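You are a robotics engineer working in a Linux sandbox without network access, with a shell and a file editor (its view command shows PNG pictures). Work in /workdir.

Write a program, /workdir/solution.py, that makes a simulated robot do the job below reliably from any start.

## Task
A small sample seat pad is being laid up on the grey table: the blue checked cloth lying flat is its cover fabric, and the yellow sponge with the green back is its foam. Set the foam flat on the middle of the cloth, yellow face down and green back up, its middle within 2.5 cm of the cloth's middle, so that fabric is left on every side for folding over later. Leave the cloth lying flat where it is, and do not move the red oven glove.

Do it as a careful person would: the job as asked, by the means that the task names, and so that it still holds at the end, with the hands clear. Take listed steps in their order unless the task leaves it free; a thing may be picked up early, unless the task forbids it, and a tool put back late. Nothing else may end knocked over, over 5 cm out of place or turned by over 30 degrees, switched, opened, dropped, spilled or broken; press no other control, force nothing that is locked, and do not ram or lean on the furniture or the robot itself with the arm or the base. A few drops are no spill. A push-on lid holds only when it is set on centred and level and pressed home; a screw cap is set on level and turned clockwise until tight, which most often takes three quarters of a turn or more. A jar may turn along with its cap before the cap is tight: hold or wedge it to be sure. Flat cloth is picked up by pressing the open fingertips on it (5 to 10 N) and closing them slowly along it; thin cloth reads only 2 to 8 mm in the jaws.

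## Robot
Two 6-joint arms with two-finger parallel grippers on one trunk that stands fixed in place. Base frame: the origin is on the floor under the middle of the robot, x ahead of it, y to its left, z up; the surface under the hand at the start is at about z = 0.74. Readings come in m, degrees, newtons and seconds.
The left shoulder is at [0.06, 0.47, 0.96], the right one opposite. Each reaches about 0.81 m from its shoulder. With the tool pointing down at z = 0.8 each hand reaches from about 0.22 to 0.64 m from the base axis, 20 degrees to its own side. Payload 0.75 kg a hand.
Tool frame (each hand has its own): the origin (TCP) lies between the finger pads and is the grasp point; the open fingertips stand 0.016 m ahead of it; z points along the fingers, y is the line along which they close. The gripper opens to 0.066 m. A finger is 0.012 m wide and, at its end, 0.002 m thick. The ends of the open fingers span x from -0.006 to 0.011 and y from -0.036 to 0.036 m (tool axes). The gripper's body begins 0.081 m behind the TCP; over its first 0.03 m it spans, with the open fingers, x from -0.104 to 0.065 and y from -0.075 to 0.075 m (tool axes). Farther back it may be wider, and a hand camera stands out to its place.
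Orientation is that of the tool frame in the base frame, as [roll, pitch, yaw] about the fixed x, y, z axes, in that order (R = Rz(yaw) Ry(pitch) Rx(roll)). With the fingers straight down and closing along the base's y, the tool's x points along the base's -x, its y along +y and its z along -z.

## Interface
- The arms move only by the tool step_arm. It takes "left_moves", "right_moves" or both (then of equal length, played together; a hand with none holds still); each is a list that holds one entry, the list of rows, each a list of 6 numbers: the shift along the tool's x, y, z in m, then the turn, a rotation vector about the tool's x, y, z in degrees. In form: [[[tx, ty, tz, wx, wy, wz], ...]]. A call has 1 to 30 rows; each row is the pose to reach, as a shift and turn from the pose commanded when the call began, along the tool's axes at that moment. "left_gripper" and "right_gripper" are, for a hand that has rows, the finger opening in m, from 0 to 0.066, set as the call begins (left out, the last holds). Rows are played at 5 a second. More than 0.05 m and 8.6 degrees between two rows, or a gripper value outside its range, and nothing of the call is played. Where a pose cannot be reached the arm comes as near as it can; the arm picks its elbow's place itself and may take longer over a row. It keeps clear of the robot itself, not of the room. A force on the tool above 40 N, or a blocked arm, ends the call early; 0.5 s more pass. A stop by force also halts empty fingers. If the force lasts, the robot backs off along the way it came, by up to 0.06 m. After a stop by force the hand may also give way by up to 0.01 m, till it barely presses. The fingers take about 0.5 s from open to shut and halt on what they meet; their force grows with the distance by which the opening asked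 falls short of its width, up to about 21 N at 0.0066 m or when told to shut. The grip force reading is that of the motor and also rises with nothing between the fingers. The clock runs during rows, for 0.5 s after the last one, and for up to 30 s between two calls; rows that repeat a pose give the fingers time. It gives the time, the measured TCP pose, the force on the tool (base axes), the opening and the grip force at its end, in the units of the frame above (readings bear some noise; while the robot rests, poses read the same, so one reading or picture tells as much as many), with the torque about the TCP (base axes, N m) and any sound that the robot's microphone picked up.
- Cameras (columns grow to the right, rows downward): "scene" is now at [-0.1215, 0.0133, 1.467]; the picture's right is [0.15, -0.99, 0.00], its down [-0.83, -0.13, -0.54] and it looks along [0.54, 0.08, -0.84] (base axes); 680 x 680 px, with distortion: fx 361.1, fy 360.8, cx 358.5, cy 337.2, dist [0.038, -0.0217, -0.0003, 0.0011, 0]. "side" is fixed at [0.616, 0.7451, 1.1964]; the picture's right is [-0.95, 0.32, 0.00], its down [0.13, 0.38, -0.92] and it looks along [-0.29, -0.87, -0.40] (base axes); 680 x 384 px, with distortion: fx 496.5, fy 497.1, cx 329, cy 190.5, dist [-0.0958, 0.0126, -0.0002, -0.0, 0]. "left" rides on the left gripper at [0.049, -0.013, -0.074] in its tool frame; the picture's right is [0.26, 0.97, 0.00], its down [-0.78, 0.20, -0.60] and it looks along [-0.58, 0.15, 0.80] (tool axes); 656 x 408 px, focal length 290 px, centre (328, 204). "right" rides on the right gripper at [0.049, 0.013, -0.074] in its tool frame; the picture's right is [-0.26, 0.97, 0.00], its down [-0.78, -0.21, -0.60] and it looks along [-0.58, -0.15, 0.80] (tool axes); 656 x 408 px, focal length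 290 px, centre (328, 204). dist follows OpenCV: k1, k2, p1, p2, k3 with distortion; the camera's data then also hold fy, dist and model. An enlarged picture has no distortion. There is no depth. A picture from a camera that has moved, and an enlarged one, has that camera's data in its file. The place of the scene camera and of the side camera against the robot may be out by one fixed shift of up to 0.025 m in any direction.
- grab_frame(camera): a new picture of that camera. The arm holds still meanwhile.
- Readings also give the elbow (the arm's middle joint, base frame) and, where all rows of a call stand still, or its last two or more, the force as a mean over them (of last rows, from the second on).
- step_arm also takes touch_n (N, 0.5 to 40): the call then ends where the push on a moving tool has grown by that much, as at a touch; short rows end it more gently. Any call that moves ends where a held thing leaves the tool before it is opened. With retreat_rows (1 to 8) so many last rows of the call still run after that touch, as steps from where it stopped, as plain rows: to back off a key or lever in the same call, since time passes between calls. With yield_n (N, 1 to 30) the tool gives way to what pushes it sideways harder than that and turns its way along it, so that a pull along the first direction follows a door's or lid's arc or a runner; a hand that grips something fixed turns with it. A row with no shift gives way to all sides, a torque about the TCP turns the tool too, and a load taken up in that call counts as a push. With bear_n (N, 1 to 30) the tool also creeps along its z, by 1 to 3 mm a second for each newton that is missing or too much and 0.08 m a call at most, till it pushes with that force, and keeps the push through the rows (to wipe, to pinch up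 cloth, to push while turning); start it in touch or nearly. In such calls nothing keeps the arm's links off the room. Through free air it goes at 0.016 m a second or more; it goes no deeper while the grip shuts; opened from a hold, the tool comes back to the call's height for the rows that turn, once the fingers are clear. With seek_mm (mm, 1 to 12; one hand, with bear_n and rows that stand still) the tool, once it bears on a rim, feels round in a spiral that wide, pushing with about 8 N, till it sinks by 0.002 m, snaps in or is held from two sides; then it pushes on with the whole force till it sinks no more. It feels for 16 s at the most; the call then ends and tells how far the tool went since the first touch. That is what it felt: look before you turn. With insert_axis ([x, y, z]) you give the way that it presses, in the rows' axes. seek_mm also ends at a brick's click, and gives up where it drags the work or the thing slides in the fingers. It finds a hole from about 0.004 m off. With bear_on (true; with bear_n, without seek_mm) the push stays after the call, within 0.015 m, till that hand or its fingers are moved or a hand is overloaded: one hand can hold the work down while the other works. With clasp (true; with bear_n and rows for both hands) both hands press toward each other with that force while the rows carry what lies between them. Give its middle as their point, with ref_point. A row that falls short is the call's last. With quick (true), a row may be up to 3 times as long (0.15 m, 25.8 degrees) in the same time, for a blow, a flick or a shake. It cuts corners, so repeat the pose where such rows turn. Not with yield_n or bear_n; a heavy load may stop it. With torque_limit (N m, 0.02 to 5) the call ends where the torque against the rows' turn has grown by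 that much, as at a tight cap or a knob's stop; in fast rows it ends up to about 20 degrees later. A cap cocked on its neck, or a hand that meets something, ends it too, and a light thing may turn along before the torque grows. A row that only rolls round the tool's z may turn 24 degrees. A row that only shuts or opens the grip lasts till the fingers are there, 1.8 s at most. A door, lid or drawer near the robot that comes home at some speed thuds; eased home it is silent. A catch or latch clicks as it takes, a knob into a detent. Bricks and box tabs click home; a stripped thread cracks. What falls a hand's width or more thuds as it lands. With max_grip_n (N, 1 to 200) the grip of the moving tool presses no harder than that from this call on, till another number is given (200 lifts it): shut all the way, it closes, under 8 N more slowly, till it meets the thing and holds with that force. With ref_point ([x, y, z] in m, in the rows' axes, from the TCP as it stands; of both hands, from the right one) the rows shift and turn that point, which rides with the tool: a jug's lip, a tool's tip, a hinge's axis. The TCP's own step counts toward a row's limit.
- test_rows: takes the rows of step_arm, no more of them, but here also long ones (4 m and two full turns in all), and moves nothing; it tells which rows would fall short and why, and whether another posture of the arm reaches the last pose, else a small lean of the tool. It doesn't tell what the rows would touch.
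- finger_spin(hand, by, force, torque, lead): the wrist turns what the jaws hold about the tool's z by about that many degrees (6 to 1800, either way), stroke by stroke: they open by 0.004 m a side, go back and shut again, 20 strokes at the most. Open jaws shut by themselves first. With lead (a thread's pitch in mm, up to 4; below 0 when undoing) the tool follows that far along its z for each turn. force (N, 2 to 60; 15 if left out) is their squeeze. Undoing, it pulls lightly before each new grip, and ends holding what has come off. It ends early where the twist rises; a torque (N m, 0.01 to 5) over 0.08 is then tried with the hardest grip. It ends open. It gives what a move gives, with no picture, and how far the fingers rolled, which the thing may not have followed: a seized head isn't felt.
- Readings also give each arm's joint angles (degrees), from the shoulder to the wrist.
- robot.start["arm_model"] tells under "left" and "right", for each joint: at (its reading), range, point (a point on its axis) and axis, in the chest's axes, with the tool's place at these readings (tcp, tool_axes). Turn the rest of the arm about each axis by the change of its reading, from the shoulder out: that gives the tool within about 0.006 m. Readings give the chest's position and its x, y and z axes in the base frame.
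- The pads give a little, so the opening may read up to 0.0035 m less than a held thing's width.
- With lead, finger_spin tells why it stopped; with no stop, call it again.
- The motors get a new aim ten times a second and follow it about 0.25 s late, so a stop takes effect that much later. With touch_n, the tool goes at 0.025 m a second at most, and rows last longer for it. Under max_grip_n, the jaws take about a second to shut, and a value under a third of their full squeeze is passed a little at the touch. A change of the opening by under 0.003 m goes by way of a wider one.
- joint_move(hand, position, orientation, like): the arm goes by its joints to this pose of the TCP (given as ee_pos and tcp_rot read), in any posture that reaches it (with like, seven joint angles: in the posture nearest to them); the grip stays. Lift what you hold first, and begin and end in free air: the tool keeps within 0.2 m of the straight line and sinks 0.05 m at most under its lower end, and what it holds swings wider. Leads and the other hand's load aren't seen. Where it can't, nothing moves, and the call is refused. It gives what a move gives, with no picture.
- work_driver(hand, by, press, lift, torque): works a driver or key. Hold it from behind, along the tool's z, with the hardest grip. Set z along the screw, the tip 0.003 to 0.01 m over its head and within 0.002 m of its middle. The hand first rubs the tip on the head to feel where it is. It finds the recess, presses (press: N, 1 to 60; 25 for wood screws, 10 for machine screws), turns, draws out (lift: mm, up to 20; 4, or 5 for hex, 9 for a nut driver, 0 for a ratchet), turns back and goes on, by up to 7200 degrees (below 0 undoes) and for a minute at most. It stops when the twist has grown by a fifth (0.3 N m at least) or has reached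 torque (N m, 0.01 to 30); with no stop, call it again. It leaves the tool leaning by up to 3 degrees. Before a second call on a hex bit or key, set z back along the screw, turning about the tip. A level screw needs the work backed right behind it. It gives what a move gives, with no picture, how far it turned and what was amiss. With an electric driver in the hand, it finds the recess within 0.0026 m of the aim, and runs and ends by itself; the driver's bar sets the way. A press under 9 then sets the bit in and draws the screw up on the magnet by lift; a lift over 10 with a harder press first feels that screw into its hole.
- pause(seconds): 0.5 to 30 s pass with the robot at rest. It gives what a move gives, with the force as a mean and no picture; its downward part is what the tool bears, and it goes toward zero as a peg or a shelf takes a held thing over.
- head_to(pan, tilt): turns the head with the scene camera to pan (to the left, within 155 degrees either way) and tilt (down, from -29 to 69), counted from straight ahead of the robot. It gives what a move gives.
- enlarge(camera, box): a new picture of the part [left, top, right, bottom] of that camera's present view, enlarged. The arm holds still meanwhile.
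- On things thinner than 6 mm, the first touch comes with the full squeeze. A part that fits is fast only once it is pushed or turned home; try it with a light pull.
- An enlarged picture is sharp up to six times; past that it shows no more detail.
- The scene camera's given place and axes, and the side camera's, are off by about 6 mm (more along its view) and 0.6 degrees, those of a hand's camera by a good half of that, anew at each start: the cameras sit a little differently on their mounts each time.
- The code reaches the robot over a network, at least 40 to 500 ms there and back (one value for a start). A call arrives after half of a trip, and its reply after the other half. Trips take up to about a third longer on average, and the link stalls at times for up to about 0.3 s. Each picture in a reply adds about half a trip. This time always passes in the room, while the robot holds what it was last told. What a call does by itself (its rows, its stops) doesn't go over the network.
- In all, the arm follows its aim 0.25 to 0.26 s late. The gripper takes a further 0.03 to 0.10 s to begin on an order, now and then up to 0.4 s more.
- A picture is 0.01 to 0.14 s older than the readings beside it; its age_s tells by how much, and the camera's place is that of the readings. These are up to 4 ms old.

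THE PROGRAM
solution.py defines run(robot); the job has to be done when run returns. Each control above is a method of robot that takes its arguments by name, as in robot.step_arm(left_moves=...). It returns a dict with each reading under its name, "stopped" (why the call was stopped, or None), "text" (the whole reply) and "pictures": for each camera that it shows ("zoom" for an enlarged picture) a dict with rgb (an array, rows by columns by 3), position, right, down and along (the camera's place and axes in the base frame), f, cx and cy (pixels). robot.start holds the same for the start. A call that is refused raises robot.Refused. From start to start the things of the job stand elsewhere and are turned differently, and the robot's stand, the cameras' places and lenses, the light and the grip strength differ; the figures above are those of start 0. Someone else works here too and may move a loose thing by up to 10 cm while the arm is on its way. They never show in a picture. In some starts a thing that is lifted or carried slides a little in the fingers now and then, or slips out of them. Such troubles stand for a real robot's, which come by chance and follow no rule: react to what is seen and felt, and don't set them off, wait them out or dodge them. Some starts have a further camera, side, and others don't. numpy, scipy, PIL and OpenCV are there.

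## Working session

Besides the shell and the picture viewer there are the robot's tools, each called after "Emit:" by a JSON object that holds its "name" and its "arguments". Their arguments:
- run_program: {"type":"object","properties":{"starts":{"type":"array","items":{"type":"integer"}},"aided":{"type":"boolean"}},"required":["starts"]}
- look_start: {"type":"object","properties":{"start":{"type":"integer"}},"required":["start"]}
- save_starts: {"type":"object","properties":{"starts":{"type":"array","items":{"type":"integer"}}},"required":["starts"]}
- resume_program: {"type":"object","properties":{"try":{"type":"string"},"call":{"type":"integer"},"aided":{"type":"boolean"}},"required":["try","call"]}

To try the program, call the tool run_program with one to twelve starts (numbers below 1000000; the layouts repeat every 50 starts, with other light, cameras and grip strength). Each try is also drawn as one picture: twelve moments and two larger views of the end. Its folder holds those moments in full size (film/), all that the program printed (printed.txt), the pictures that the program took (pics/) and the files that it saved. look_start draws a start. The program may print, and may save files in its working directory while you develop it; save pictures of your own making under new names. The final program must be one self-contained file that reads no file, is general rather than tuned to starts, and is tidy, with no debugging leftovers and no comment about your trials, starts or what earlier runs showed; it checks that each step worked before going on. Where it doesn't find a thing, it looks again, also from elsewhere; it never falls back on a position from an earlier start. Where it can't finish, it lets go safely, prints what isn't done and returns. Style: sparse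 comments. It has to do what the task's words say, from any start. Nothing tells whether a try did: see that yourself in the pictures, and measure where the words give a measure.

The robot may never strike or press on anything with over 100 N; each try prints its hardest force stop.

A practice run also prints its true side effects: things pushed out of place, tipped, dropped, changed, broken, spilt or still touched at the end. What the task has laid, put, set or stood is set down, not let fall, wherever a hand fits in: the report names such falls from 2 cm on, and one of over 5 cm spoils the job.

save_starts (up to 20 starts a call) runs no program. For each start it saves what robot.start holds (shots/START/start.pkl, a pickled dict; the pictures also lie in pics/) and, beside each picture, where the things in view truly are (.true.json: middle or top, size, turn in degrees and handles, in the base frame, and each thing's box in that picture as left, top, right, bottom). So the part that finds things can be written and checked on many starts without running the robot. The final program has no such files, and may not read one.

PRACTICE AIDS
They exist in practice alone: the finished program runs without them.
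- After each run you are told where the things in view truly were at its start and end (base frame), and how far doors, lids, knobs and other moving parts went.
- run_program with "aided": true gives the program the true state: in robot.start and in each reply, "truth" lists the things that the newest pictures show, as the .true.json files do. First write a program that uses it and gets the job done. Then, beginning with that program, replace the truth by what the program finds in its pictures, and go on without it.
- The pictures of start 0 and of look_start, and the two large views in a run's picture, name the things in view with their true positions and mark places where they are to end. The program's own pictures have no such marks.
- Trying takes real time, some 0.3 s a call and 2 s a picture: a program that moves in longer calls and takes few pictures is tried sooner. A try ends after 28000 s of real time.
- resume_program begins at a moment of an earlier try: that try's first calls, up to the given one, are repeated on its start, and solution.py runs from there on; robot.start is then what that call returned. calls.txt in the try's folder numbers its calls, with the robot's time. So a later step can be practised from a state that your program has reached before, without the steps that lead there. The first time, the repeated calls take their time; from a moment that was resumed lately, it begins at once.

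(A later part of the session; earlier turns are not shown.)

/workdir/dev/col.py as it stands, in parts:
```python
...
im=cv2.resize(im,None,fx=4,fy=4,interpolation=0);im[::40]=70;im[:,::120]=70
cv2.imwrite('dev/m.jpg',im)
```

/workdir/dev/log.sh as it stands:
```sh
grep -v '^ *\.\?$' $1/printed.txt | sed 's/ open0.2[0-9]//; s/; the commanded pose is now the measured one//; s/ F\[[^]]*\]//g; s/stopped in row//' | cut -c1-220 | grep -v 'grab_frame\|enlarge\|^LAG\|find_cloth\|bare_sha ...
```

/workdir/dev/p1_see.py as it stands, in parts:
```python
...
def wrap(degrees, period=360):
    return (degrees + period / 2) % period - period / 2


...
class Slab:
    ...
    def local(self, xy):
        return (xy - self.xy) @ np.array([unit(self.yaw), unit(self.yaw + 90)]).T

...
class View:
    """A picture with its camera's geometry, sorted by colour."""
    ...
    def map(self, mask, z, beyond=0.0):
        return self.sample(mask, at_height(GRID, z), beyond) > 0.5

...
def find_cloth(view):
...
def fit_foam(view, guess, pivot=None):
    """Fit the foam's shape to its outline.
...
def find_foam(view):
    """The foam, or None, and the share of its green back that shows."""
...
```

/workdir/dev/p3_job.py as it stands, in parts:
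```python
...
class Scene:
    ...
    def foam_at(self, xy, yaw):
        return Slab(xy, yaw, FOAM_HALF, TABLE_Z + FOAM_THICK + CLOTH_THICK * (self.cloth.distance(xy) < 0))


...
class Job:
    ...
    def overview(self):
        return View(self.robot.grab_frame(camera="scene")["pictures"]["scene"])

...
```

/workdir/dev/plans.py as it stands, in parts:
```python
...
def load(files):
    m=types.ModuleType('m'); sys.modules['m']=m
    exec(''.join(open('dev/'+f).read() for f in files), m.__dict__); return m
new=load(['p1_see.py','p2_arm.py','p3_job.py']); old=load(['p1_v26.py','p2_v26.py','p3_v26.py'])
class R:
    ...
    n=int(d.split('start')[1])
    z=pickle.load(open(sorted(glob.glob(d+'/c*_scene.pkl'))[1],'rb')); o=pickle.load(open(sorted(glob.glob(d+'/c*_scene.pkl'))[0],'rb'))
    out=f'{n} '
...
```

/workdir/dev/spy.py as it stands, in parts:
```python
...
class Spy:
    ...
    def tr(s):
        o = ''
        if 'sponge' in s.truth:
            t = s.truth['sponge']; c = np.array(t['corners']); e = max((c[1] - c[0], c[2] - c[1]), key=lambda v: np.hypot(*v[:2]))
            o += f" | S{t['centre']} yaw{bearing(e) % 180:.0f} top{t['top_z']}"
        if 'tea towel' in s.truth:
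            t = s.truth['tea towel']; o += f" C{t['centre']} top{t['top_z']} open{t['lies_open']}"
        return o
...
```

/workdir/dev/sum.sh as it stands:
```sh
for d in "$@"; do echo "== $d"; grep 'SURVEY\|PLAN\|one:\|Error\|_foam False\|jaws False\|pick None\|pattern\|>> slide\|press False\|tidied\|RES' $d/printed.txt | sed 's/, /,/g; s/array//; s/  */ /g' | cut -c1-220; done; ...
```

```bash
cd /workdir && sed -i 's/\\|tidied/\\|plan_drag\\|tidied/' dev/sum.sh; sh dev/sum.sh runs/027_start{282,302,328,346,325}; sh dev/log.sh runs/027_start282 | sed -n '/give_up/,$p' | head -70
```

```text
== runs/027_start282
SURVEY cloth [ 0.4153 -0.05 ] 0.7 [162. 112.] rel None bare 0.0 true False 
>> slide_cloth (Job Scene [ 0.0011 -0.09 ])
 = plan_drag (right -89.3257 0)
SURVEY cloth [ 0.4031 -0.125 ] 8.2 [158. 115.] rel None bare 0.0 true False 
>> slide_cloth (Job Scene [ 0.0128 -0.0891])
 = plan_drag (right -81.8357 0)
SURVEY cloth [ 0.4145 -0.2035] 9.3 [157. 115.] rel None bare 0.0 true False 
Not done: the foam was not found.
SURVEY cloth [ 0.4151 -0.2035] 9.3 [156. 115.] rel None bare 0.0 true False 
>> slide_cloth (Job Scene [0.0003 0.1595])
 = plan_drag (right 269.8958 30)
SURVEY cloth [ 0.4151 -0.2036] 9.3 [156. 115.] rel None bare 0.0 true False 
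>> slide_cloth (Job Scene [0.0003 0.1596])
 = plan_drag (right 269.8933 30)
SURVEY cloth [ 0.4151 -0.2035] 9.3 [156. 115.] rel None bare 0.0 true False 
>> slide_cloth (Job Scene [0.0002 0.1596])
 = plan_drag (right 269.9211 30)
== runs/027_start302
SURVEY cloth [ 0.4327 -0.0654] -0.9 [164. 114.] rel [-129.2 50.2] bare 0.0 true False 
>> slide_cloth (Job Scene [-0.0012 -0.0723])
 = plan_drag (right -90.9327 0)
SURVEY cloth [ 0.428 -0.1278] 2.9 [159. 115.] rel [-124.9 102.9] bare 0.43 true False 
PLAN plan_draw ('left',130,0,([0.2986,0.065 ]),0,-1) cpu 0.2
 = pattern_match 0.9687
SURVEY cloth [ 0.4187 -0.1302] 5.1 [167. 116.] rel [-114.8 191.8] bare 1.0 true False 
PLAN plan_carry ('right',-143,8,([ 0.4187,-0.1302]),13,63) cpu 0.1
SURVEY cloth [ 0.4183 -0.1301] 5.0 [166. 116.] rel [12.1 2.1] bare 1.0 true False 
PLAN plan_carry ('right',-132,0,([ 0.4183,-0.1301]),2,51) cpu 0.1
SURVEY cloth [ 0.4195 -0.129 ] 5.1 [167. 116.] rel [-1.6 -0. ] bare 1.0 true False 
>> slide_cloth (Job Scene [0.0145 0.0695])
 = plan_drag (right 258.2377 30)
SURVEY cloth [ 0.439 -0.0529] 5.3 [168. 115.] rel [-3.4 -1.5] bare 1.0 true False 
Done: the foam lies on the middle of the cloth.
== runs/027_start328
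SURVEY cloth [ 0.4129 -0.0902] -1.0 [162. 113.] rel [22.7 91.9] bare 0.33 true False 
PLAN plan_draw None cpu 0.1
>> slide_cloth (Job Scene [-0.0005 -0.03 ])
 = plan_drag (right -91.0488 0)
SURVEY cloth [ 0.4125 -0.1127] -0.4 [160. 114.] rel [ 22.7 114.1] bare 0.6 true False 
PLAN plan_draw ('left',135,8,([0.4358,0.0813]),0,-1) cpu 0.1
 = pattern_match 0.9898
SURVEY cloth [ 0.4126 -0.1129] -0.5 [161. 114.] rel [ 22.3 190.1] bare 1.0 true False 
PLAN plan_carry ('right',-140,22,([ 0.4126,-0.1129]),4,105) cpu 0.1
SURVEY cloth [ 0.4105 -0.1135] 0.3 [162. 113.] rel [-12. 5.4] bare 1.0 true False 
PLAN plan_carry ('right',-130,0,([ 0.4105,-0.1135]),-5,52) cpu 0.1
SURVEY cloth [ 0.4104 -0.113 ] 0.5 [162. 113.] rel [2.3 1.1] bare 1.0 true False 
>> slide_cloth (Job Scene [0.0032 0.0288])
 = plan_drag (right 263.7176 20)
SURVEY cloth [ 0.4163 -0.0809] -1.0 [164. 113.] rel [1.1 0.7] bare 1.0 true False 
Done: the foam lies on the middle of the cloth.
== runs/027_start346
SURVEY cloth [ 0.4147 -0.0791] -0.0 [163. 114.] rel [-31. 77.1] bare 0.13 true False 
>> slide_cloth (Job Scene [-0. -0.0442])
 = plan_drag (right -90.0235 0)
SURVEY cloth [ 0.4146 -0.114 ] 1.2 [162. 117.] rel [-34.8 107. ] bare 0.53 true False 
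PLAN plan_draw ('left',51,30,([0.3779,0.083 ]),0,2) cpu 0.2
 = pattern_match 0.9556
SURVEY cloth [ 0.4142 -0.1139] 1.3 [162. 117.] rel [-39.1 193.5] bare 1.0 true False 
PLAN plan_carry ('right',-129,15,([ 0.4142,-0.1139]),-5,68) cpu 0.1
SURVEY cloth [ 0.4111 -0.1156] 2.7 [164. 116.] rel [9.8 9.5] bare 1.0 true False 
PLAN plan_carry ('right',-133,0,([ 0.4111,-0.1156]),1,51) cpu 0.1
SURVEY cloth [ 0.4114 -0.1148] 2.9 [165. 115.] rel [1.2 0.1] bare 1.0 true False 
>> slide_cloth (Job Scene [0.0039 0.0417])
 = plan_drag (right 264.7127 20)
SURVEY cloth [ 0.4033 -0.0727] -11.8 [163. 114.] rel [-1.2 1.1] bare 1.0 true False 
Done: the foam lies on the middle of the cloth.
== runs/027_start325
SURVEY cloth [0.3248 0.2009] 46.0 [161. 111.] rel None bare 0.0 true False 
>> slide_cloth (Job Scene [ 0.0648 -0.0625])
 = plan_drag (left 136.0209 10)
SURVEY cloth [0.382 0.1379] 48.5 [156. 116.] rel [-99.7 85. ] bare 0.84 true False 
PLAN plan_draw ('left',-173,0,([0.2765,0.3177]),0,-1) cpu 0.2
 = pattern_match 0.9579
SURVEY cloth [0.3819 0.1389] 48.0 [157. 116.] rel [-91.4 177.7] bare 1.0 true False 
PLAN plan_carry ('left',93,0,([0.3819,0.1389]),0,47) cpu 0.1
SURVEY cloth [0.384 0.1371] 48.1 [161. 116.] rel [-5. 2.1] bare 1.0 true False 
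>> slide_cloth (Job Scene [-0.0633 0.0682])
 = plan_drag (left 132.8479 0)
SURVEY cloth [0.3193 0.2062] 46.5 [161. 114.] rel [-5.2 1.9] bare 1.0 true False 
Done: the foam lies on the middle of the cloth.
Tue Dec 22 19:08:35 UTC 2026
>> give_up (Job)
  #59 head_to 
  #62 head_to 
  #65 head_to 
SURVEY cloth [ 0.4151 -0.2035] 9.3 [156. 115.] rel None bare 0.0 true False 
>> slide_cloth (Job Scene [0.0003 0.1595])
  #70 test_rows every row is in reach 
  = plan_drag (right 269.8958 30)
  #71 t79.1 r n9 p[0.4131,-0.1177,0.8435] r[179.5,29.2,-90.2] w0.0659 g0.1 
     move err mm [-2.1  0.3 -2.4]
  #73 t81.5 r n6 p[0.4153,-0.0858,0.7722] r[179.9,30.4,-89.9] w0.0659 g0.1 
     move err mm [0.  3.8 0.3]
  #74 t84.7 r n12 p[0.4174,-0.0792,0.7649] r[-179.8,30.7,-89.7] w0.0659 g0.0 
  = press True
  #75 t89.7 r n21 p[0.4198,0.0729,0.7668] r[-179.8,29.9,-89.8] w0.0659 g0.0 
  = slide_cloth None
  #76 t91.5 r n5 p[0.4178,0.0722,0.8493] r[179.7,29.2,-90.1] w0.0659 g0.1 
     move err mm [ -2.   -0.7 -10.7]
  #77 t95.0 r n13 p[0.3256,-0.3767,0.9879] r[-179.9,2.1,-110.0] w0.0659 g0.0 
  #80 head_to 
  #83 head_to 
  #86 head_to 
SURVEY cloth [ 0.4151 -0.2036] 9.3 [156. 115.] rel None bare 0.0 true False 
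>> slide_cloth (Job Scene [0.0003 0.1596])
  #91 test_rows every row is in reach 
  = plan_drag (right 269.8933 30)
  #92 t109.1 r n9 p[0.4164,-0.1219,0.8357] r[179.5,29.0,-90.1] w0.0659 g0.0 
     move err mm [  1.2  -3.8 -10.2]
  #94 t111.6 r n6 p[0.4135,-0.0834,0.7725] r[-179.9,30.0,-90.3] w0.0659 g0.1 
     move err mm [-1.8  2.2  0.6]
  #95 t114.8 r n12 p[0.4165,-0.0771,0.7651] r[-179.6,30.3,-90.2] w0.0659 g0.1 
  = press True
  #96 t119.8 r n21 p[0.4186,0.0757,0.767] r[-179.5,29.8,-89.9] w0.0659 g0.0 
  = slide_cloth None
  #97 t121.6 r n5 p[0.4139,0.0779,0.8482] r[179.8,29.3,-90.1] w0.0659 g0.0 
     move err mm [ -4.7   2.2 -11.8]
  #98 t125.2 r n14 p[0.3274,-0.3786,0.9855] r[-179.8,2.0,-110.0] w0.0659 g0.0 
  #101 head_to 
  #104 head_to 
  #107 head_to 
SURVEY cloth [ 0.4151 -0.2035] 9.3 [156. 115.] rel None bare 0.0 true False 
>> slide_cloth (Job Scene [0.0002 0.1596])
  #112 test_rows every row is in reach 
  = plan_drag (right 269.9211 30)
  #113 t139.6 r n9 p[0.4181,-0.1196,0.8419] r[179.4,29.3,-90.6] w0.0659 g0.1 
     move err mm [ 2.8 -1.5 -4. ]
  #115 t142.1 r n6 p[0.4162,-0.0875,0.7728] r[-179.9,30.0,-90.2] w0.0659 g0.1 
     move err mm [0.9 0.1 0.9]
  #116 t145.3 r n12 p[0.4179,-0.0804,0.765] r[-179.6,30.2,-90.0] w0.0659 g0.0 
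  = press True
  #117 t150.3 r n21 p[0.4216,0.0727,0.7671] r[-179.3,29.7,-89.7] w0.0659 g0.2 
  = slide_cloth None
  #118 t152.1 r n5 p[0.4163,0.075,0.8502] r[179.9,29.1,-89.8] w0.0659 g0.1 
     move err mm [-5.3  2.3 -9.8]
  #119 t155.7 r n14 p[0.3281,-0.3805,0.9788] r[179.8,2.0,-110.2] w0.0659 g0.1 
  = give_up None
```

View /workdir/runs/027_start302/film.png

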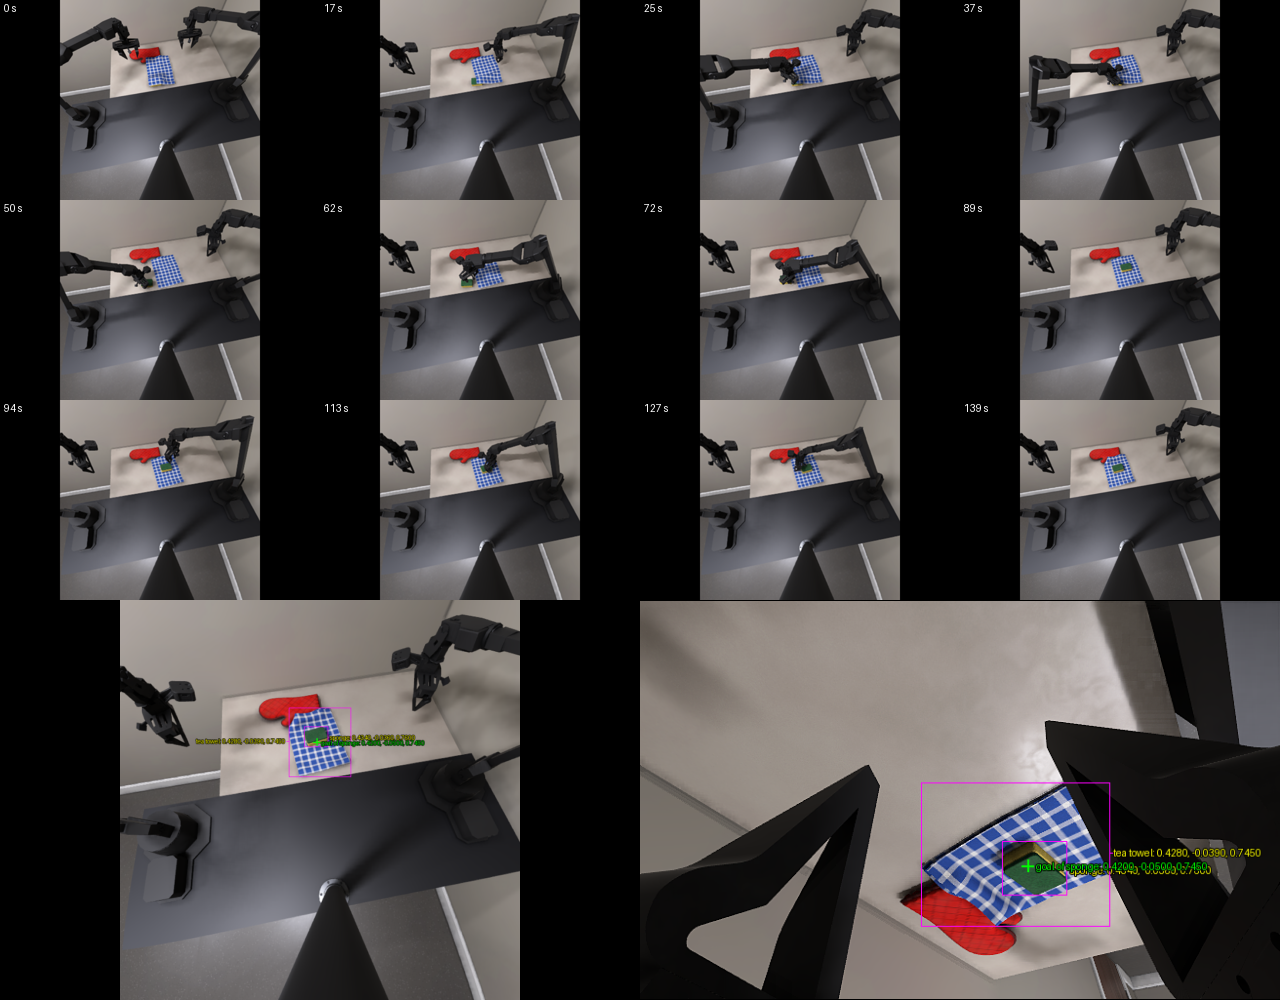

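```bash
cd /workdir && ls runs/027_start310 | grep -v pkl; cat runs/027_start310/calls.txt | head -5; sh dev/sum.sh runs/027_start{310,252,202,256,279} | grep -B1 'Done\|==' 
```

```text
calls.txt
film
film.png
pics
printed.txt
solution.py
1 3.0 s step_arm
2 3.2 s grab_frame
3 3.9 s enlarge
4 4.7 s test_rows
5 7.0 s step_arm
== runs/027_start310
--
SURVEY cloth [ 0.3948 -0.0715] -1.4 [165. 113.] rel [0.8 5.1] bare 1.0 true False 
Done: the foam lies on the middle of the cloth.
== runs/027_start252
--
Not tidied up: the glove is in the cloth's way.
== runs/027_start202
--
Not tidied up: the glove is in the cloth's way.
== runs/027_start256
--
SURVEY cloth [ 0.3452 -0.104 ] -0.4 [165. 113.] rel [ 0.9 -0.7] bare 1.0 true False 
Done: the foam lies on the middle of the cloth.
== runs/027_start279
--
SURVEY cloth [ 0.3599 -0.1423] 0.5 [165. 112.] rel [ 7.6 -3. ] bare 1.0 true False 
Done: the foam lies on the middle of the cloth.
```

```bash
cd /workdir && sh dev/sum.sh runs/027_start{252,202} | tail -34; cat > dev/bias.py <<'E'
import sys,pickle,glob,time,types,re
import numpy as np
from multiprocessing import Pool
np.set_printoptions(precision=1,suppress=True)
m=types.ModuleType('m'); sys.modules['m']=m
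exec(''.join(open('dev/'+f).read() for f in ['p1_see.py','p2_arm.py','p3_job.py']), m.__dict__)
def one(d):
    fs=sorted(glob.glob(d+'/c*_scene.pkl'))
    if not fs: return
    z=pickle.load(open(fs[-1],'rb'))
    t={x['name']:x for x in z.get('truth') or []}
    if 'sponge' not in t or 'tea towel' not in t or 'zoom' not in z['pictures']: return
    v=m.View(z['pictures']['zoom']); c=m.find_cloth(v); f,b=m.find_foam(v)
    if f is None or c is None: return
    s=m.Scene(c,f,b,np.zeros((0,2)))
    if not s.foam_on_cloth: return
    f=m.fit_foam(v,s.foam_at(f.xy,f.yaw))[0]
    tr=np.subtract(t['sponge']['centre'],t['tea towel']['centre'])[:2]
    e=c.local(c.xy+(f.xy-c.xy)-tr)*1000
    return d,e,round(m.wrap(f.yaw-c.yaw,180)),(c.half*1000),t['sponge']['top_z']
R=[r for r in Pool(4).map(one,sorted(sum([glob.glob(a) for a in sys.argv[1:]],[]))) if r]
for r in R: print(*r)
E=np.array([r[1] for r in R]); print(E.mean(0),E.std(0))
E
python3 dev/bias.py 'runs/01[2-7]_*'
```

```text
 = plan_drag (right -90.6729 0)
SURVEY cloth [ 0.4167 -0.1018] 5.0 [155. 113.] rel [-122.2 94.8] bare 0.4 true False 
PLAN plan_draw ('left',131,8,([0.2867,0.0826]),0,0) cpu 0.2
 = pattern_match 0.9101
SURVEY cloth [ 0.4075 -0.1044] 6.6 [163. 113.] rel [-117.4 188.5] bare 1.0 true False 
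PLAN plan_carry ('right',-142,8,([ 0.4075,-0.1044]),13,64) cpu 0.1
SURVEY cloth [ 0.4076 -0.1043] 6.7 [163. 113.] rel [-2.9 -8.9] bare 1.0 true False 
>> slide_cloth (Job Scene [0.0161 0.0674])
 = plan_drag (left 96.5269 20)
SURVEY cloth [ 0.4057 -0.0351] -6.1 [160. 112.] rel [-3.8 -4.4] bare 1.0 true False 
>> slide_cloth (Job Scene [ 0.0221 -0.0102])
Not done: the glove is in the cloth's way.
SURVEY cloth [ 0.4056 -0.0351] -6.1 [161. 112.] rel [-6.3 -8.7] bare 1.0 true False 
>> slide_cloth (Job Scene [ 0.0222 -0.0102])
Not tidied up: the glove is in the cloth's way.
== runs/027_start202
SURVEY cloth [ 0.4148 -0.0357] -0.2 [164. 113.] rel [-128.2 49.7] bare 0.0 true False 
>> slide_cloth (Job Scene [-0.0002 -0.0713])
 = plan_drag (right -90.1806 0)
SURVEY cloth [ 0.4078 -0.0941] 6.8 [157. 115.] rel [-128.5 86.2] bare 0.33 true False 
PLAN plan_draw ('left',136,22,([0.268 ,0.0865]),0,7) cpu 0.2
 = pattern_match 0.9528
SURVEY cloth [ 0.3982 -0.0969] 8.4 [166. 116.] rel [-128.3 181.4] bare 1.0 true False 
PLAN plan_carry ('right',-140,8,([ 0.3982,-0.0969]),13,64) cpu 0.1
SURVEY cloth [ 0.3981 -0.0969] 8.4 [166. 115.] rel [ 2.1 -2.7] bare 1.0 true False 
>> slide_cloth (Job Scene [0.0182 0.067 ])
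 = plan_drag (left 94.7563 20)
SURVEY cloth [ 0.3933 -0.0253] -5.1 [165. 114.] rel [ 1. -2.] bare 1.0 true False 
>> slide_cloth (Job Scene [ 0.0269 -0.013 ])
Not done: the glove is in the cloth's way.
SURVEY cloth [ 0.3933 -0.0253] -5.2 [165. 114.] rel [ 0.8 -3.9] bare 1.0 true False 
>> slide_cloth (Job Scene [ 0.0269 -0.013 ])
Not tidied up: the glove is in the cloth's way.
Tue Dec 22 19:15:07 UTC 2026multiprocessing.pool.RemoteTraceback: 
"""
Traceback (most recent call last):
  File "/workdir/dev/bias.py", line 19, in one
    e=c.local(c.xy+(f.xy-c.xy)-tr)*1000
                    ^^^^
AttributeError: 'NoneType' object has no attribute 'xy'
"""

The above exception was the direct cause of the following exception:

Traceback (most recent call last):
  File "/workdir/dev/bias.py", line 21, in <module>
    R=[r for r in Pool(4).map(one,sorted(sum([glob.glob(a) for a in sys.argv[1:]],[]))) if r]
                  ~~~~~~~~~~~^^^^^^^^^^^^^^^^^^^^^^^^^^^^^^^^^^^^^^^^^^^^^^^^^^^^^^^^^^
AttributeError: 'NoneType' object has no attribute 'xy'
```

```bash
cd /workdir && sed -i 's/f=m.fit_foam(v,s.foam_at(f.xy,f.yaw))\[0\]/f=m.fit_foam(v,s.foam_at(f.xy,f.yaw))[0] or f/' dev/bias.py; python3 dev/bias.py 'runs/01[2-7]_*'; python3 -c "
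import json,glob
print(open(glob.glob('shots/2/pics/*scene.true.json')[0]).read()[:2500])"
```

```text
runs/013_start15 [-2.4 -3.5] 86 [165. 115.] 0.776
runs/013_start17 [-2.1 -2.4] 2 [165.1 115.4] 0.776
runs/013_start22 [-3.5 -3.1] -86 [163.3 114.6] 0.776
runs/013_start29 [-2.4 -3.7] -84 [165. 115.] 0.776
runs/013_start42 [-5.6 -2.2] -87 [165.  114.1] 0.776
runs/013_start7 [-7.4 -4.3] -88 [160.2 112. ] 0.776
runs/013_start9 [-1.7 -2.7] -1 [162.  113.5] 0.776
runs/016_start10 [-3.9 -4.3] -87 [165.  113.2] 0.776
runs/016_start25 [-4.9 -2.8] -89 [160.8 114. ] 0.776
runs/016_start28 [-4.2 -2.1] -3 [164.3 113. ] 0.776
runs/016_start46 [ 12.3 -14.9] -89 [152.8 116.6] 0.804
runs/017_start2 [-6.1 -2.1] -87 [162.7 113. ] 0.776
runs/017_start46 [-8.7 -1.9] -86 [162.4 112.8] 0.776
runs/017_start60 [-4.3 -4.7] -88 [165. 113.] 0.776
[-3.2 -3.9] [4.7 3.2]
{"time_s": 0.0, "things": [{"name": "sponge", "centre": [0.298, 0.003, 0.756], "corners": [[0.268, 0.048, 0.743], [0.268, -0.042, 0.743], [0.328, -0.042, 0.769], [0.328, 0.048, 0.769]], "top_z": 0.772, "box": [299, 320, 337, 328]}, {"name": "staff table", "top": [0.48, -0.125, 0.74], "size": [1.0, 0.56], "yaw": 90.0}, {"name": "tea towel", "centre": [0.418, -0.051, 0.751], "corners": [[0.259, 0.063, 0.773], [0.254, -0.155, 0.741], [0.585, -0.161, 0.741], [0.559, 0.053, 0.784]], "top_z": 0.785, "own_corners": [[0.585, -0.161, 0.741], [0.583, -0.156, 0.743], [0.577, -0.158, 0.744], [0.572, -0.158, 0.746]], "lies_open": 0.25, "box": [282, 218, 384, 326]}, {"name": "oven glove", "centre": [0.618, 0.064, 0.754], "size": [0.292, 0.18, 0.028], "yaw": 90.0, "tilt": 0, "foot_top_z": [0.74, 0.768], "box": [225, 189, 335, 245]}]}
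```

```bash
cd /workdir && cat dev/x_slide.py dev/xlib.py; grep -n "def slide_cloth" -A32 dev/p3_old.py | head -60; sh dev/log.sh runs/023_start202 | head -60
```

```text
PRESS_N = 2.5
def run(robot):
    r = Spy(robot); job = Job(r); job.cloth_home = np.array([0.4153, -0.0357])
    try: job.work()
    except Unfinished as e: print('RES', e)
    print(' '*2600+'.')
import pickle, time
import numpy as np, cv2
from scipy.spatial.transform import Rotation as Rot
np.set_printoptions(precision=4, suppress=True, linewidth=200)

def tool_axes(azim, tilt=0.0, roll=0.0):
    """tool x azimuth (deg); tilt>0: fingers swing toward the tool +x azimuth (camera on top)"""
    return (Rot.from_euler('z', azim, degrees=True) * Rot.from_euler('x', 180, degrees=True)
            * Rot.from_euler('y', tilt, degrees=True) * Rot.from_euler('x', roll, degrees=True)).as_matrix()

class X:
    def __init__(s, robot):
        s.r = robot; s.s = dict(robot.start); s.n = 0; s.truth = {}
        s.up(robot.start)
    def up(s, rep):
        s.s.update({k: v for k, v in rep.items()})
        t = rep.get('truth')
        if t:
            for x in (t['things'] if isinstance(t, dict) else t): s.truth[x['name']] = x
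        return rep
    def pose(s, h):
        return np.array(s.s[h + '_ee_pos']), Rot.from_euler('xyz', s.s[h + '_tcp_rot'], degrees=True).as_matrix()
    def rows(s, h, p, R=None, step=0.03, turn=7, n=None):
        p0, R0 = s.pose(h)
        d = R0.T @ (np.asarray(p) - p0)
        w = np.zeros(3) if R is None else Rot.from_matrix(R0.T @ R).as_rotvec(degrees=True)
        n = n or int(max(1, np.ceil(np.linalg.norm(d) / step), np.ceil(np.linalg.norm(w) / turn)))
        n = min(n, 29)
        return [list(map(float, np.r_[d, w] * min(i + 1, n) / n)) for i in range(n + 1)]
    def show(s, h, tag=''):
        q = s.s
        print(f"[{q['time_s']:.1f}] {tag} {h} p{q[h+'_ee_pos']} r{q[h+'_tcp_rot']} F{q[h+'_ft_force']} w{q[h+'_gripper_width']} g{q[h+'_gripper_force']} stop={q['stopped']}")
    def go(s, h, p, R=None, grip=None, step=0.03, tag='', **kw):
        a = {h + '_moves': [s.rows(h, p, R, step)]}
        if grip is not None: a[h + '_gripper'] = grip
        rep = s.up(s.r.step_arm(**a, **kw)); s.show(h, tag + ' ->' + str(np.round(p, 4)))
        return rep
    def by(s, h, d, **kw):
        return s.go(h, s.pose(h)[0] + d, **kw)
    def grip(s, h, w, n=5, **kw):
        rep = s.up(s.r.step_arm(**{h + '_moves': [[[0] * 6] * n], h + '_gripper': w}, **kw)); s.show(h, 'grip')
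        return rep
    def snap(s, cam, box=None):
        rep = s.up(s.r.enlarge(camera=cam, box=box) if box else s.r.grab_frame(camera=cam))
        s.n += 1
        pickle.dump(dict(s.s), open(f'snap{s.n:02d}_{cam}.pkl', 'wb'))
        return rep
    def tell(s):
        for k in ('sponge', 'tea towel'):
            if k in s.truth: print('    ', k, {a: b for a, b in s.truth[k].items() if a not in ('name', 'box')})
SURVEY cloth [ 0.398  -0.0958] 8.9 [166. 116.] rel [2.7 0.7] bare 1.0 true [ 8.  4. 17.]  | S[0.415, -0.106, 0.76] yaw102 top0.776 C[0.407, -0.11, 0.743] top0.761
>> slide_cloth (Job Scene [0.019  0.0659])
  #3 test_rows every row is in reach | S[0.415,-0.106,0.76] yaw102 top0.776 C[0.407,-0.11,0.743] top0.761 
  #4 t80.5 l n12 p[0.4283,-0.001,0.8366] r[-179.4,13.9,74.3] w0.0657 g0.1 | S[0.415,-0.106,0.76] yaw102 top0.776 C[0.407,-0.11,0.743] top0.761 
     move err mm [ 3.1  0.4 -9.9]
  = camera_shift [-0.0042 -0.0026  0.0018]
  #6 t82.7 l n6 p[0.4223,0.0036,0.7743] r[-179.4,14.8,73.9] w0.0657 g0.2 | S[0.415,-0.106,0.76] yaw102 top0.776 C[0.407,-0.11,0.743] top0.761 
     move err mm [-4.2  0.5  1.8]
  #7 t85.6 l n12 p[0.4229,0.0024,0.7609] r[-179.8,15.2,73.9] w0.0656 g0.1 | S[0.415,-0.106,0.76] yaw102 top0.776 C[0.407,-0.11,0.743] top0.761 
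  = press True
  #8 t88.2 l n10 p[0.4331,0.0404,0.7611] r[179.1,17.6,74.2] w0.0657 g0.1 | S[0.421,-0.085,0.76] yaw101 top0.776 C[0.412,-0.09,0.743] top0.765 
  = slide_cloth None
  #9 t89.8 l n5 p[0.4406,0.0559,0.8346] r[-179.6,15.0,74.1] w0.0655 g0.1 | S[0.421,-0.085,0.76] yaw101 top0.776 C[0.412,-0.09,0.743] top0.765 
  #10 t91.0 l n3 p[0.4296,0.0388,0.8593] r[179.2,17.5,74.1] w0.0655 g0.1 | S[0.421,-0.085,0.76] yaw101 top0.776 C[0.412,-0.09,0.743] top0.765 
     move err mm [-3.5 -1.6 -0.7]
  #11 t93.7 l n11 p[0.3304,0.3801,0.9834] r[179.8,1.7,109.7] w0.0655 g0.0 | S[0.421,-0.085,0.76] yaw101 top0.776 C[0.412,-0.09,0.743] top0.765 
SURVEY cloth [ 0.4026 -0.0759] 8.7 [166. 116.] rel [3.7 3.8] bare 1.0 true [ 9.  5. 17.]  | S[0.421, -0.085, 0.76] yaw101 top0.776 C[0.412, -0.09, 0.743] top0.765
>> slide_cloth (Job Scene [0.0145 0.046 ])
  #14 test_rows every row is in reach | S[0.421,-0.085,0.76] yaw101 top0.776 C[0.412,-0.09,0.743] top0.765 
  #15 t98.0 l n11 p[0.4339,0.0261,0.8388] r[-179.0,14.2,73.1] w0.0655 g0.0 | S[0.421,-0.085,0.76] yaw101 top0.776 C[0.412,-0.09,0.743] top0.765 
     move err mm [ 1.1  6.4 -7.7]
  #17 t99.9 l n6 p[0.4377,0.0307,0.7708] r[-179.7,14.7,72.4] w0.0655 g0.0 | S[0.421,-0.085,0.76] yaw101 top0.776 C[0.412,-0.09,0.743] top0.765 
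     move err mm [ 1.6  0.6 -1.7]
  #18 t102.9 l n12 p[0.4382,0.0298,0.7611] r[-179.8,14.8,72.6] w0.0654 g0.1 | S[0.421,-0.085,0.76] yaw101 top0.776 C[0.412,-0.09,0.743] top0.765 
  = press True
  #19 t105.1 l n8 p[0.4442,0.0516,0.7613] r[179.0,16.9,72.5] w0.0658 g0.4 | S[0.422,-0.08,0.76] yaw101 top0.776 C[0.414,-0.085,0.743] top0.766 
  = slide_cloth None
  #20 t106.7 l n5 p[0.4513,0.0667,0.8385] r[-179.9,14.9,72.6] w0.0657 g0.0 | S[0.422,-0.08,0.76] yaw101 top0.776 C[0.414,-0.085,0.743] top0.766 
     move err mm [  7.1  15.1 -21.5]
  #21 t109.5 l n11 p[0.3271,0.384,0.9813] r[179.8,1.2,109.7] w0.0657 g0.0 | S[0.422,-0.08,0.76] yaw101 top0.776 C[0.414,-0.085,0.743] top0.766 
SURVEY cloth [ 0.4042 -0.0705] 8.5 [166. 115.] rel [3.5 1.2] bare 1.0 true [ 8.  5. 17.]  | S[0.422, -0.08, 0.76] yaw101 top0.776 C[0.414, -0.085, 0.743] top0.766
>> slide_cloth (Job Scene [0.0129 0.0406])
  #24 test_rows every row is in reach | S[0.422,-0.08,0.76] yaw101 top0.776 C[0.414,-0.085,0.743] top0.766 
  #25 t113.9 l n11 p[0.4379,0.0251,0.8398] r[-179.3,14.0,72.8] w0.0657 g0.1 | S[0.422,-0.08,0.76] yaw101 top0.776 C[0.414,-0.085,0.743] top0.766 
     move err mm [ 3.3  0.1 -6.7]
  #27 t115.8 l n6 p[0.4352,0.027,0.7741] r[-179.5,15.0,72.3] w0.0657 g0.1 | S[0.422,-0.08,0.76] yaw101 top0.776 C[0.414,-0.085,0.743] top0.766 
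     move err mm [-0.5 -1.3  1.6]
  #28 t118.8 l n12 p[0.4352,0.026,0.7612] r[-179.5,15.0,72.6] w0.0656 g0.1 | S[0.422,-0.08,0.76] yaw101 top0.776 C[0.414,-0.085,0.743] top0.767 
  = press True
  #29 t120.8 l n7 p[0.4451,0.0492,0.7613] r[179.0,16.6,72.0] w0.0656 g0.0 | S[0.426,-0.06,0.76] yaw97 top0.776 C[0.417,-0.066,0.744] top0.772 
  = slide_cloth None
  #30 t122.3 l n5 p[0.448,0.0561,0.8388] r[-179.8,15.0,72.6] w0.0657 g0.1 | S[0.426,-0.059,0.76] yaw98 top0.776 C[0.417,-0.064,0.744] top0.774 
     move err mm [  2.9   6.9 -21.2]
  #31 t125.1 l n11 p[0.3292,0.3836,0.9903] r[179.9,1.3,109.5] w0.0657 g0.1 | S[0.426,-0.059,0.76] yaw98 top0.776 C[0.417,-0.064,0.744] top0.774 
SURVEY cloth [ 0.4084 -0.0489] 5.2 [166. 115.] rel [3.3 2.8] bare 1.0 true [ 9.  5. 16.]  | S[0.426, -0.059, 0.76] yaw98 top0.776 C[0.417, -0.064, 0.744] top0.774
```

```bash
cd /workdir; ls -d runs/02[6-9]* runs/03* 2>/dev/null | tr '\n' ' '; grep -n 'CLOTH_THICK\|SLACK\|NEAR_ENOUGH' dev/p1_see.py dev/p2_arm.py dev/p3_job.py; sed -n '/^def plan_drag/,$p' dev/p3_job.py | sed -n '1,20p;115,200p'
```

```text
runs/026_start252 runs/026_start256 runs/026_start257 runs/026_start260 runs/026_start264 runs/026_start268 runs/026_start275 runs/026_start278 runs/026_start282 runs/026_start296 runs/027_start202 runs/027_start252 runs/027_start256 runs/027_start279 runs/027_start282 runs/027_start302 runs/027_start310 runs/027_start325 runs/027_start328 runs/027_start346 dev/p1_see.py:13:CLOTH_THICK = 0.006
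dev/p1_see.py:34:SLACK = 0.006
dev/p1_see.py:35:NEAR_ENOUGH = 0.012
dev/p1_see.py:36:CLOTH_NEAR_ENOUGH = 0.016
dev/p1_see.py:183:    z = TABLE_Z + CLOTH_THICK / 2
dev/p1_see.py:304:    z = TABLE_Z + CLOTH_THICK
dev/p3_job.py:21:        return self.foam_on_cloth and np.linalg.norm(self.foam.xy - self.cloth.xy) < NEAR_ENOUGH
dev/p3_job.py:33:        return Slab(xy, yaw, FOAM_HALF, TABLE_Z + FOAM_THICK + CLOTH_THICK * (self.cloth.distance(xy) < 0))
dev/p3_job.py:302:        return self.cloth_home is not None and np.linalg.norm(self.cloth_home - scene.cloth.xy) > CLOTH_NEAR_ENOUGH
dev/p3_job.py:306:        self.slide_cloth(scene, shift + SLACK * unit(bearing(shift)))
def plan_drag(arms, spot, shift):
    """The arm, facing and tilt that draw the fingertips most easily from the spot along the shift."""
    options = []
    for arm, facing, tilt in product(arms, bearing(shift) + np.array([0, -20, 20, 180]), (0, 10, 20, 30, -15)):
        poses = [tool_pose(xy, TABLE_Z + up, facing, tilt, TIP)
                 for xy, up in ((spot, 0.09), (spot, 0), (spot + shift, 0), (spot + shift, 0.09))]
        strain = max(arm.strain(*pose) for pose in poses)
        if strain < 1:
            cost = abs(tilt) + abs(wrap(facing - bearing(shift), 180)) / 2 + 30 * strain
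            options.append((cost, poses, arm, facing, tilt))
    for _, poses, arm, facing, tilt in sorted(options, key=lambda option: option[0]):
        if arm.can_follow(poses):
            return arm, facing, tilt
    raise Unfinished("the cloth's edge is out of reach")


class Job:
    def __init__(self, robot):
        self.robot = robot
        self.readings = dict(robot.start)
                and arm.bring(*grip.pose(goal), 0.04)):
            arm.missed.append(grip.facing(foam))
        arm.let_go(grip.pose(goal)[0][2])

    def draw_out(self, scene, plan):
        """Slide the foam from under the cloth, watching that the cloth stays behind."""
        grip, arm = plan.grip, plan.grip.arm
        foam = self.pick(grip, scene.foam, [(0.05, 0.09), (0.04, 0.03), (0.03, 0.002)])
        if foam is None:
            return
        pull = plan.goal.xy - scene.foam.xy
        overview, views = self.overview(), []
        for distance in (0.008, 0.022, np.linalg.norm(pull)):
            if len(views) == 2 and pattern_match(*views, scene.foam) < 0.4:
                arm.bring(*grip.pose(foam), 0.04)
                raise Unfinished("the foam is caught in the cloth")
            if not arm.bring(*grip.pose(replace(foam, xy=foam.xy + distance * unit(bearing(pull))), up=0.002), 0.04):
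                break
            views.append(self.close_up(overview, scene.cloth))
        arm.let_go(grip.pose(foam)[0][2])

    def slide_cloth(self, scene, shift, speed=0.04):
        """Drag the cloth flat along the table, the open fingertips pressing just inside its leading edge."""
        cloth, way = scene.cloth, bearing(shift)
        line = cloth.xy + np.arange(0, 0.25, CELL)[:, None] * unit(way)
        spot = line[cloth.distance(line) < -HEM][-1]
        if scene.glove_gap(np.linspace(spot, spot + shift, 10)) < 0.05:
            raise Unfinished("the glove is in the cloth's way")
        arm, facing, tilt = plan_drag(self.arms, spot, shift)
        if not arm.move(*tool_pose(spot, TABLE_Z + 0.09, facing, tilt, TIP), speed=0.2):
            return
        seen = GRID[arm.look().cloth_map(cloth.top)] - spot
        ahead = seen[abs(seen @ unit(way + 90)) < OPEN / 2] @ unit(way)
        if not -0.03 < ahead.max(initial=-1) < 0.08:
            return
        spot = spot + (ahead.max() - HEM) * unit(way)
        if arm.move(*tool_pose(spot, TABLE_Z + 0.016, facing, tilt, TIP), speed=0.08) and arm.press():
            arm.drag(shift, speed)

    def free_foam(self, scene):
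        """Draw the foam out if enough of it shows, else slide the cloth aside so that more does."""
        cloth, foam = scene.cloth, scene.foam
        if self.cloth_home is None:
            self.cloth_home = cloth.xy
        plan = scene.bare > 0.25 and plan_draw(scene, self.arms)
        if plan:
            self.draw_out(scene, plan)
            return
        if foam:
            across = cloth.local(foam.points())[:, 1]
            distance = max(cloth.half[1] + 0.055 - abs(across).max(), 0.03)
        else:
            across, distance = cloth.local(scene.glove)[:, 1], 0.09
        shift = -np.copysign(distance, across.sum()) * unit(cloth.yaw + 90)
        if np.linalg.norm(cloth.xy + shift - self.cloth_home) > FARTHEST_SLIDE:
            raise Unfinished("the foam did not come out from under the cloth" if foam else "the foam was not found")
        # A brisk pull leaves the light foam behind.
        self.slide_cloth(scene, shift, speed=0.24)

    def cloth_displaced(self, scene):
        return self.cloth_home is not None and np.linalg.norm(self.cloth_home - scene.cloth.xy) > CLOTH_NEAR_ENOUGH

    def slide_cloth_home(self, scene):
        shift = self.cloth_home - scene.cloth.xy
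        self.slide_cloth(scene, shift + SLACK * unit(bearing(shift)))

    def work(self):
        for _ in range(12):
            scene = self.survey()
            if scene.foam is None or not scene.foam_free:
                self.free_foam(scene)
            elif not scene.foam_placed:
                self.carry(scene)
            elif self.cloth_displaced(scene):
                self.slide_cloth_home(scene)
            elif (scene.cloth.half < 0.9 * CLOTH_HALF).any():
                raise Unfinished("the foam is on the cloth, but the cloth does not lie flat")
            else:
                return
        raise Unfinished("the foam and the cloth did not come to lie in their places")

    def give_up(self):
        for arm in self.arms:
            if arm.opening < OPEN - 0.005:
                arm.let_go(TABLE_Z + FOAM_THICK - GRIP_DEPTH + PAD[2])
        self.park()
```

```bash
cd /workdir && cat > dev/ends.py <<'E'
import sys,glob,pickle,cv2,numpy as np
ims=[]
for d in sys.argv[1:]:
    zs=[f for f in sorted(glob.glob(d+'/pics/*zoom*.png'))]
    col=[]
    for f in (zs[0],zs[-1]):
        im=cv2.imread(f); h,w=im.shape[:2]; s=min(330/w,330/h); im=cv2.resize(im,None,fx=s,fy=s); o=np.zeros((330,330,3),'uint8'); o[:im.shape[0],:im.shape[1]]=im[:330,:330]
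        cv2.putText(o,d.split('start')[1],(5,22),0,.7,(0,255,255),2); col.append(o)
    ims.append(np.vstack(col))
while len(ims)%6 and len(ims)>6: ims.append(ims[0]*0)
cv2.imwrite('dev/m.jpg',np.vstack([np.hstack(ims[i:i+6]) for i in range(0,len(ims),6)]))
E
ls runs/027_start346/pics | head -8; python3 dev/ends.py runs/027_start{346,252,302,310,328}
```

```text
000_left.json
000_left.png
000_right.json
000_right.png
000_scene.json
000_scene.png
000_side.json
000_side.png
```

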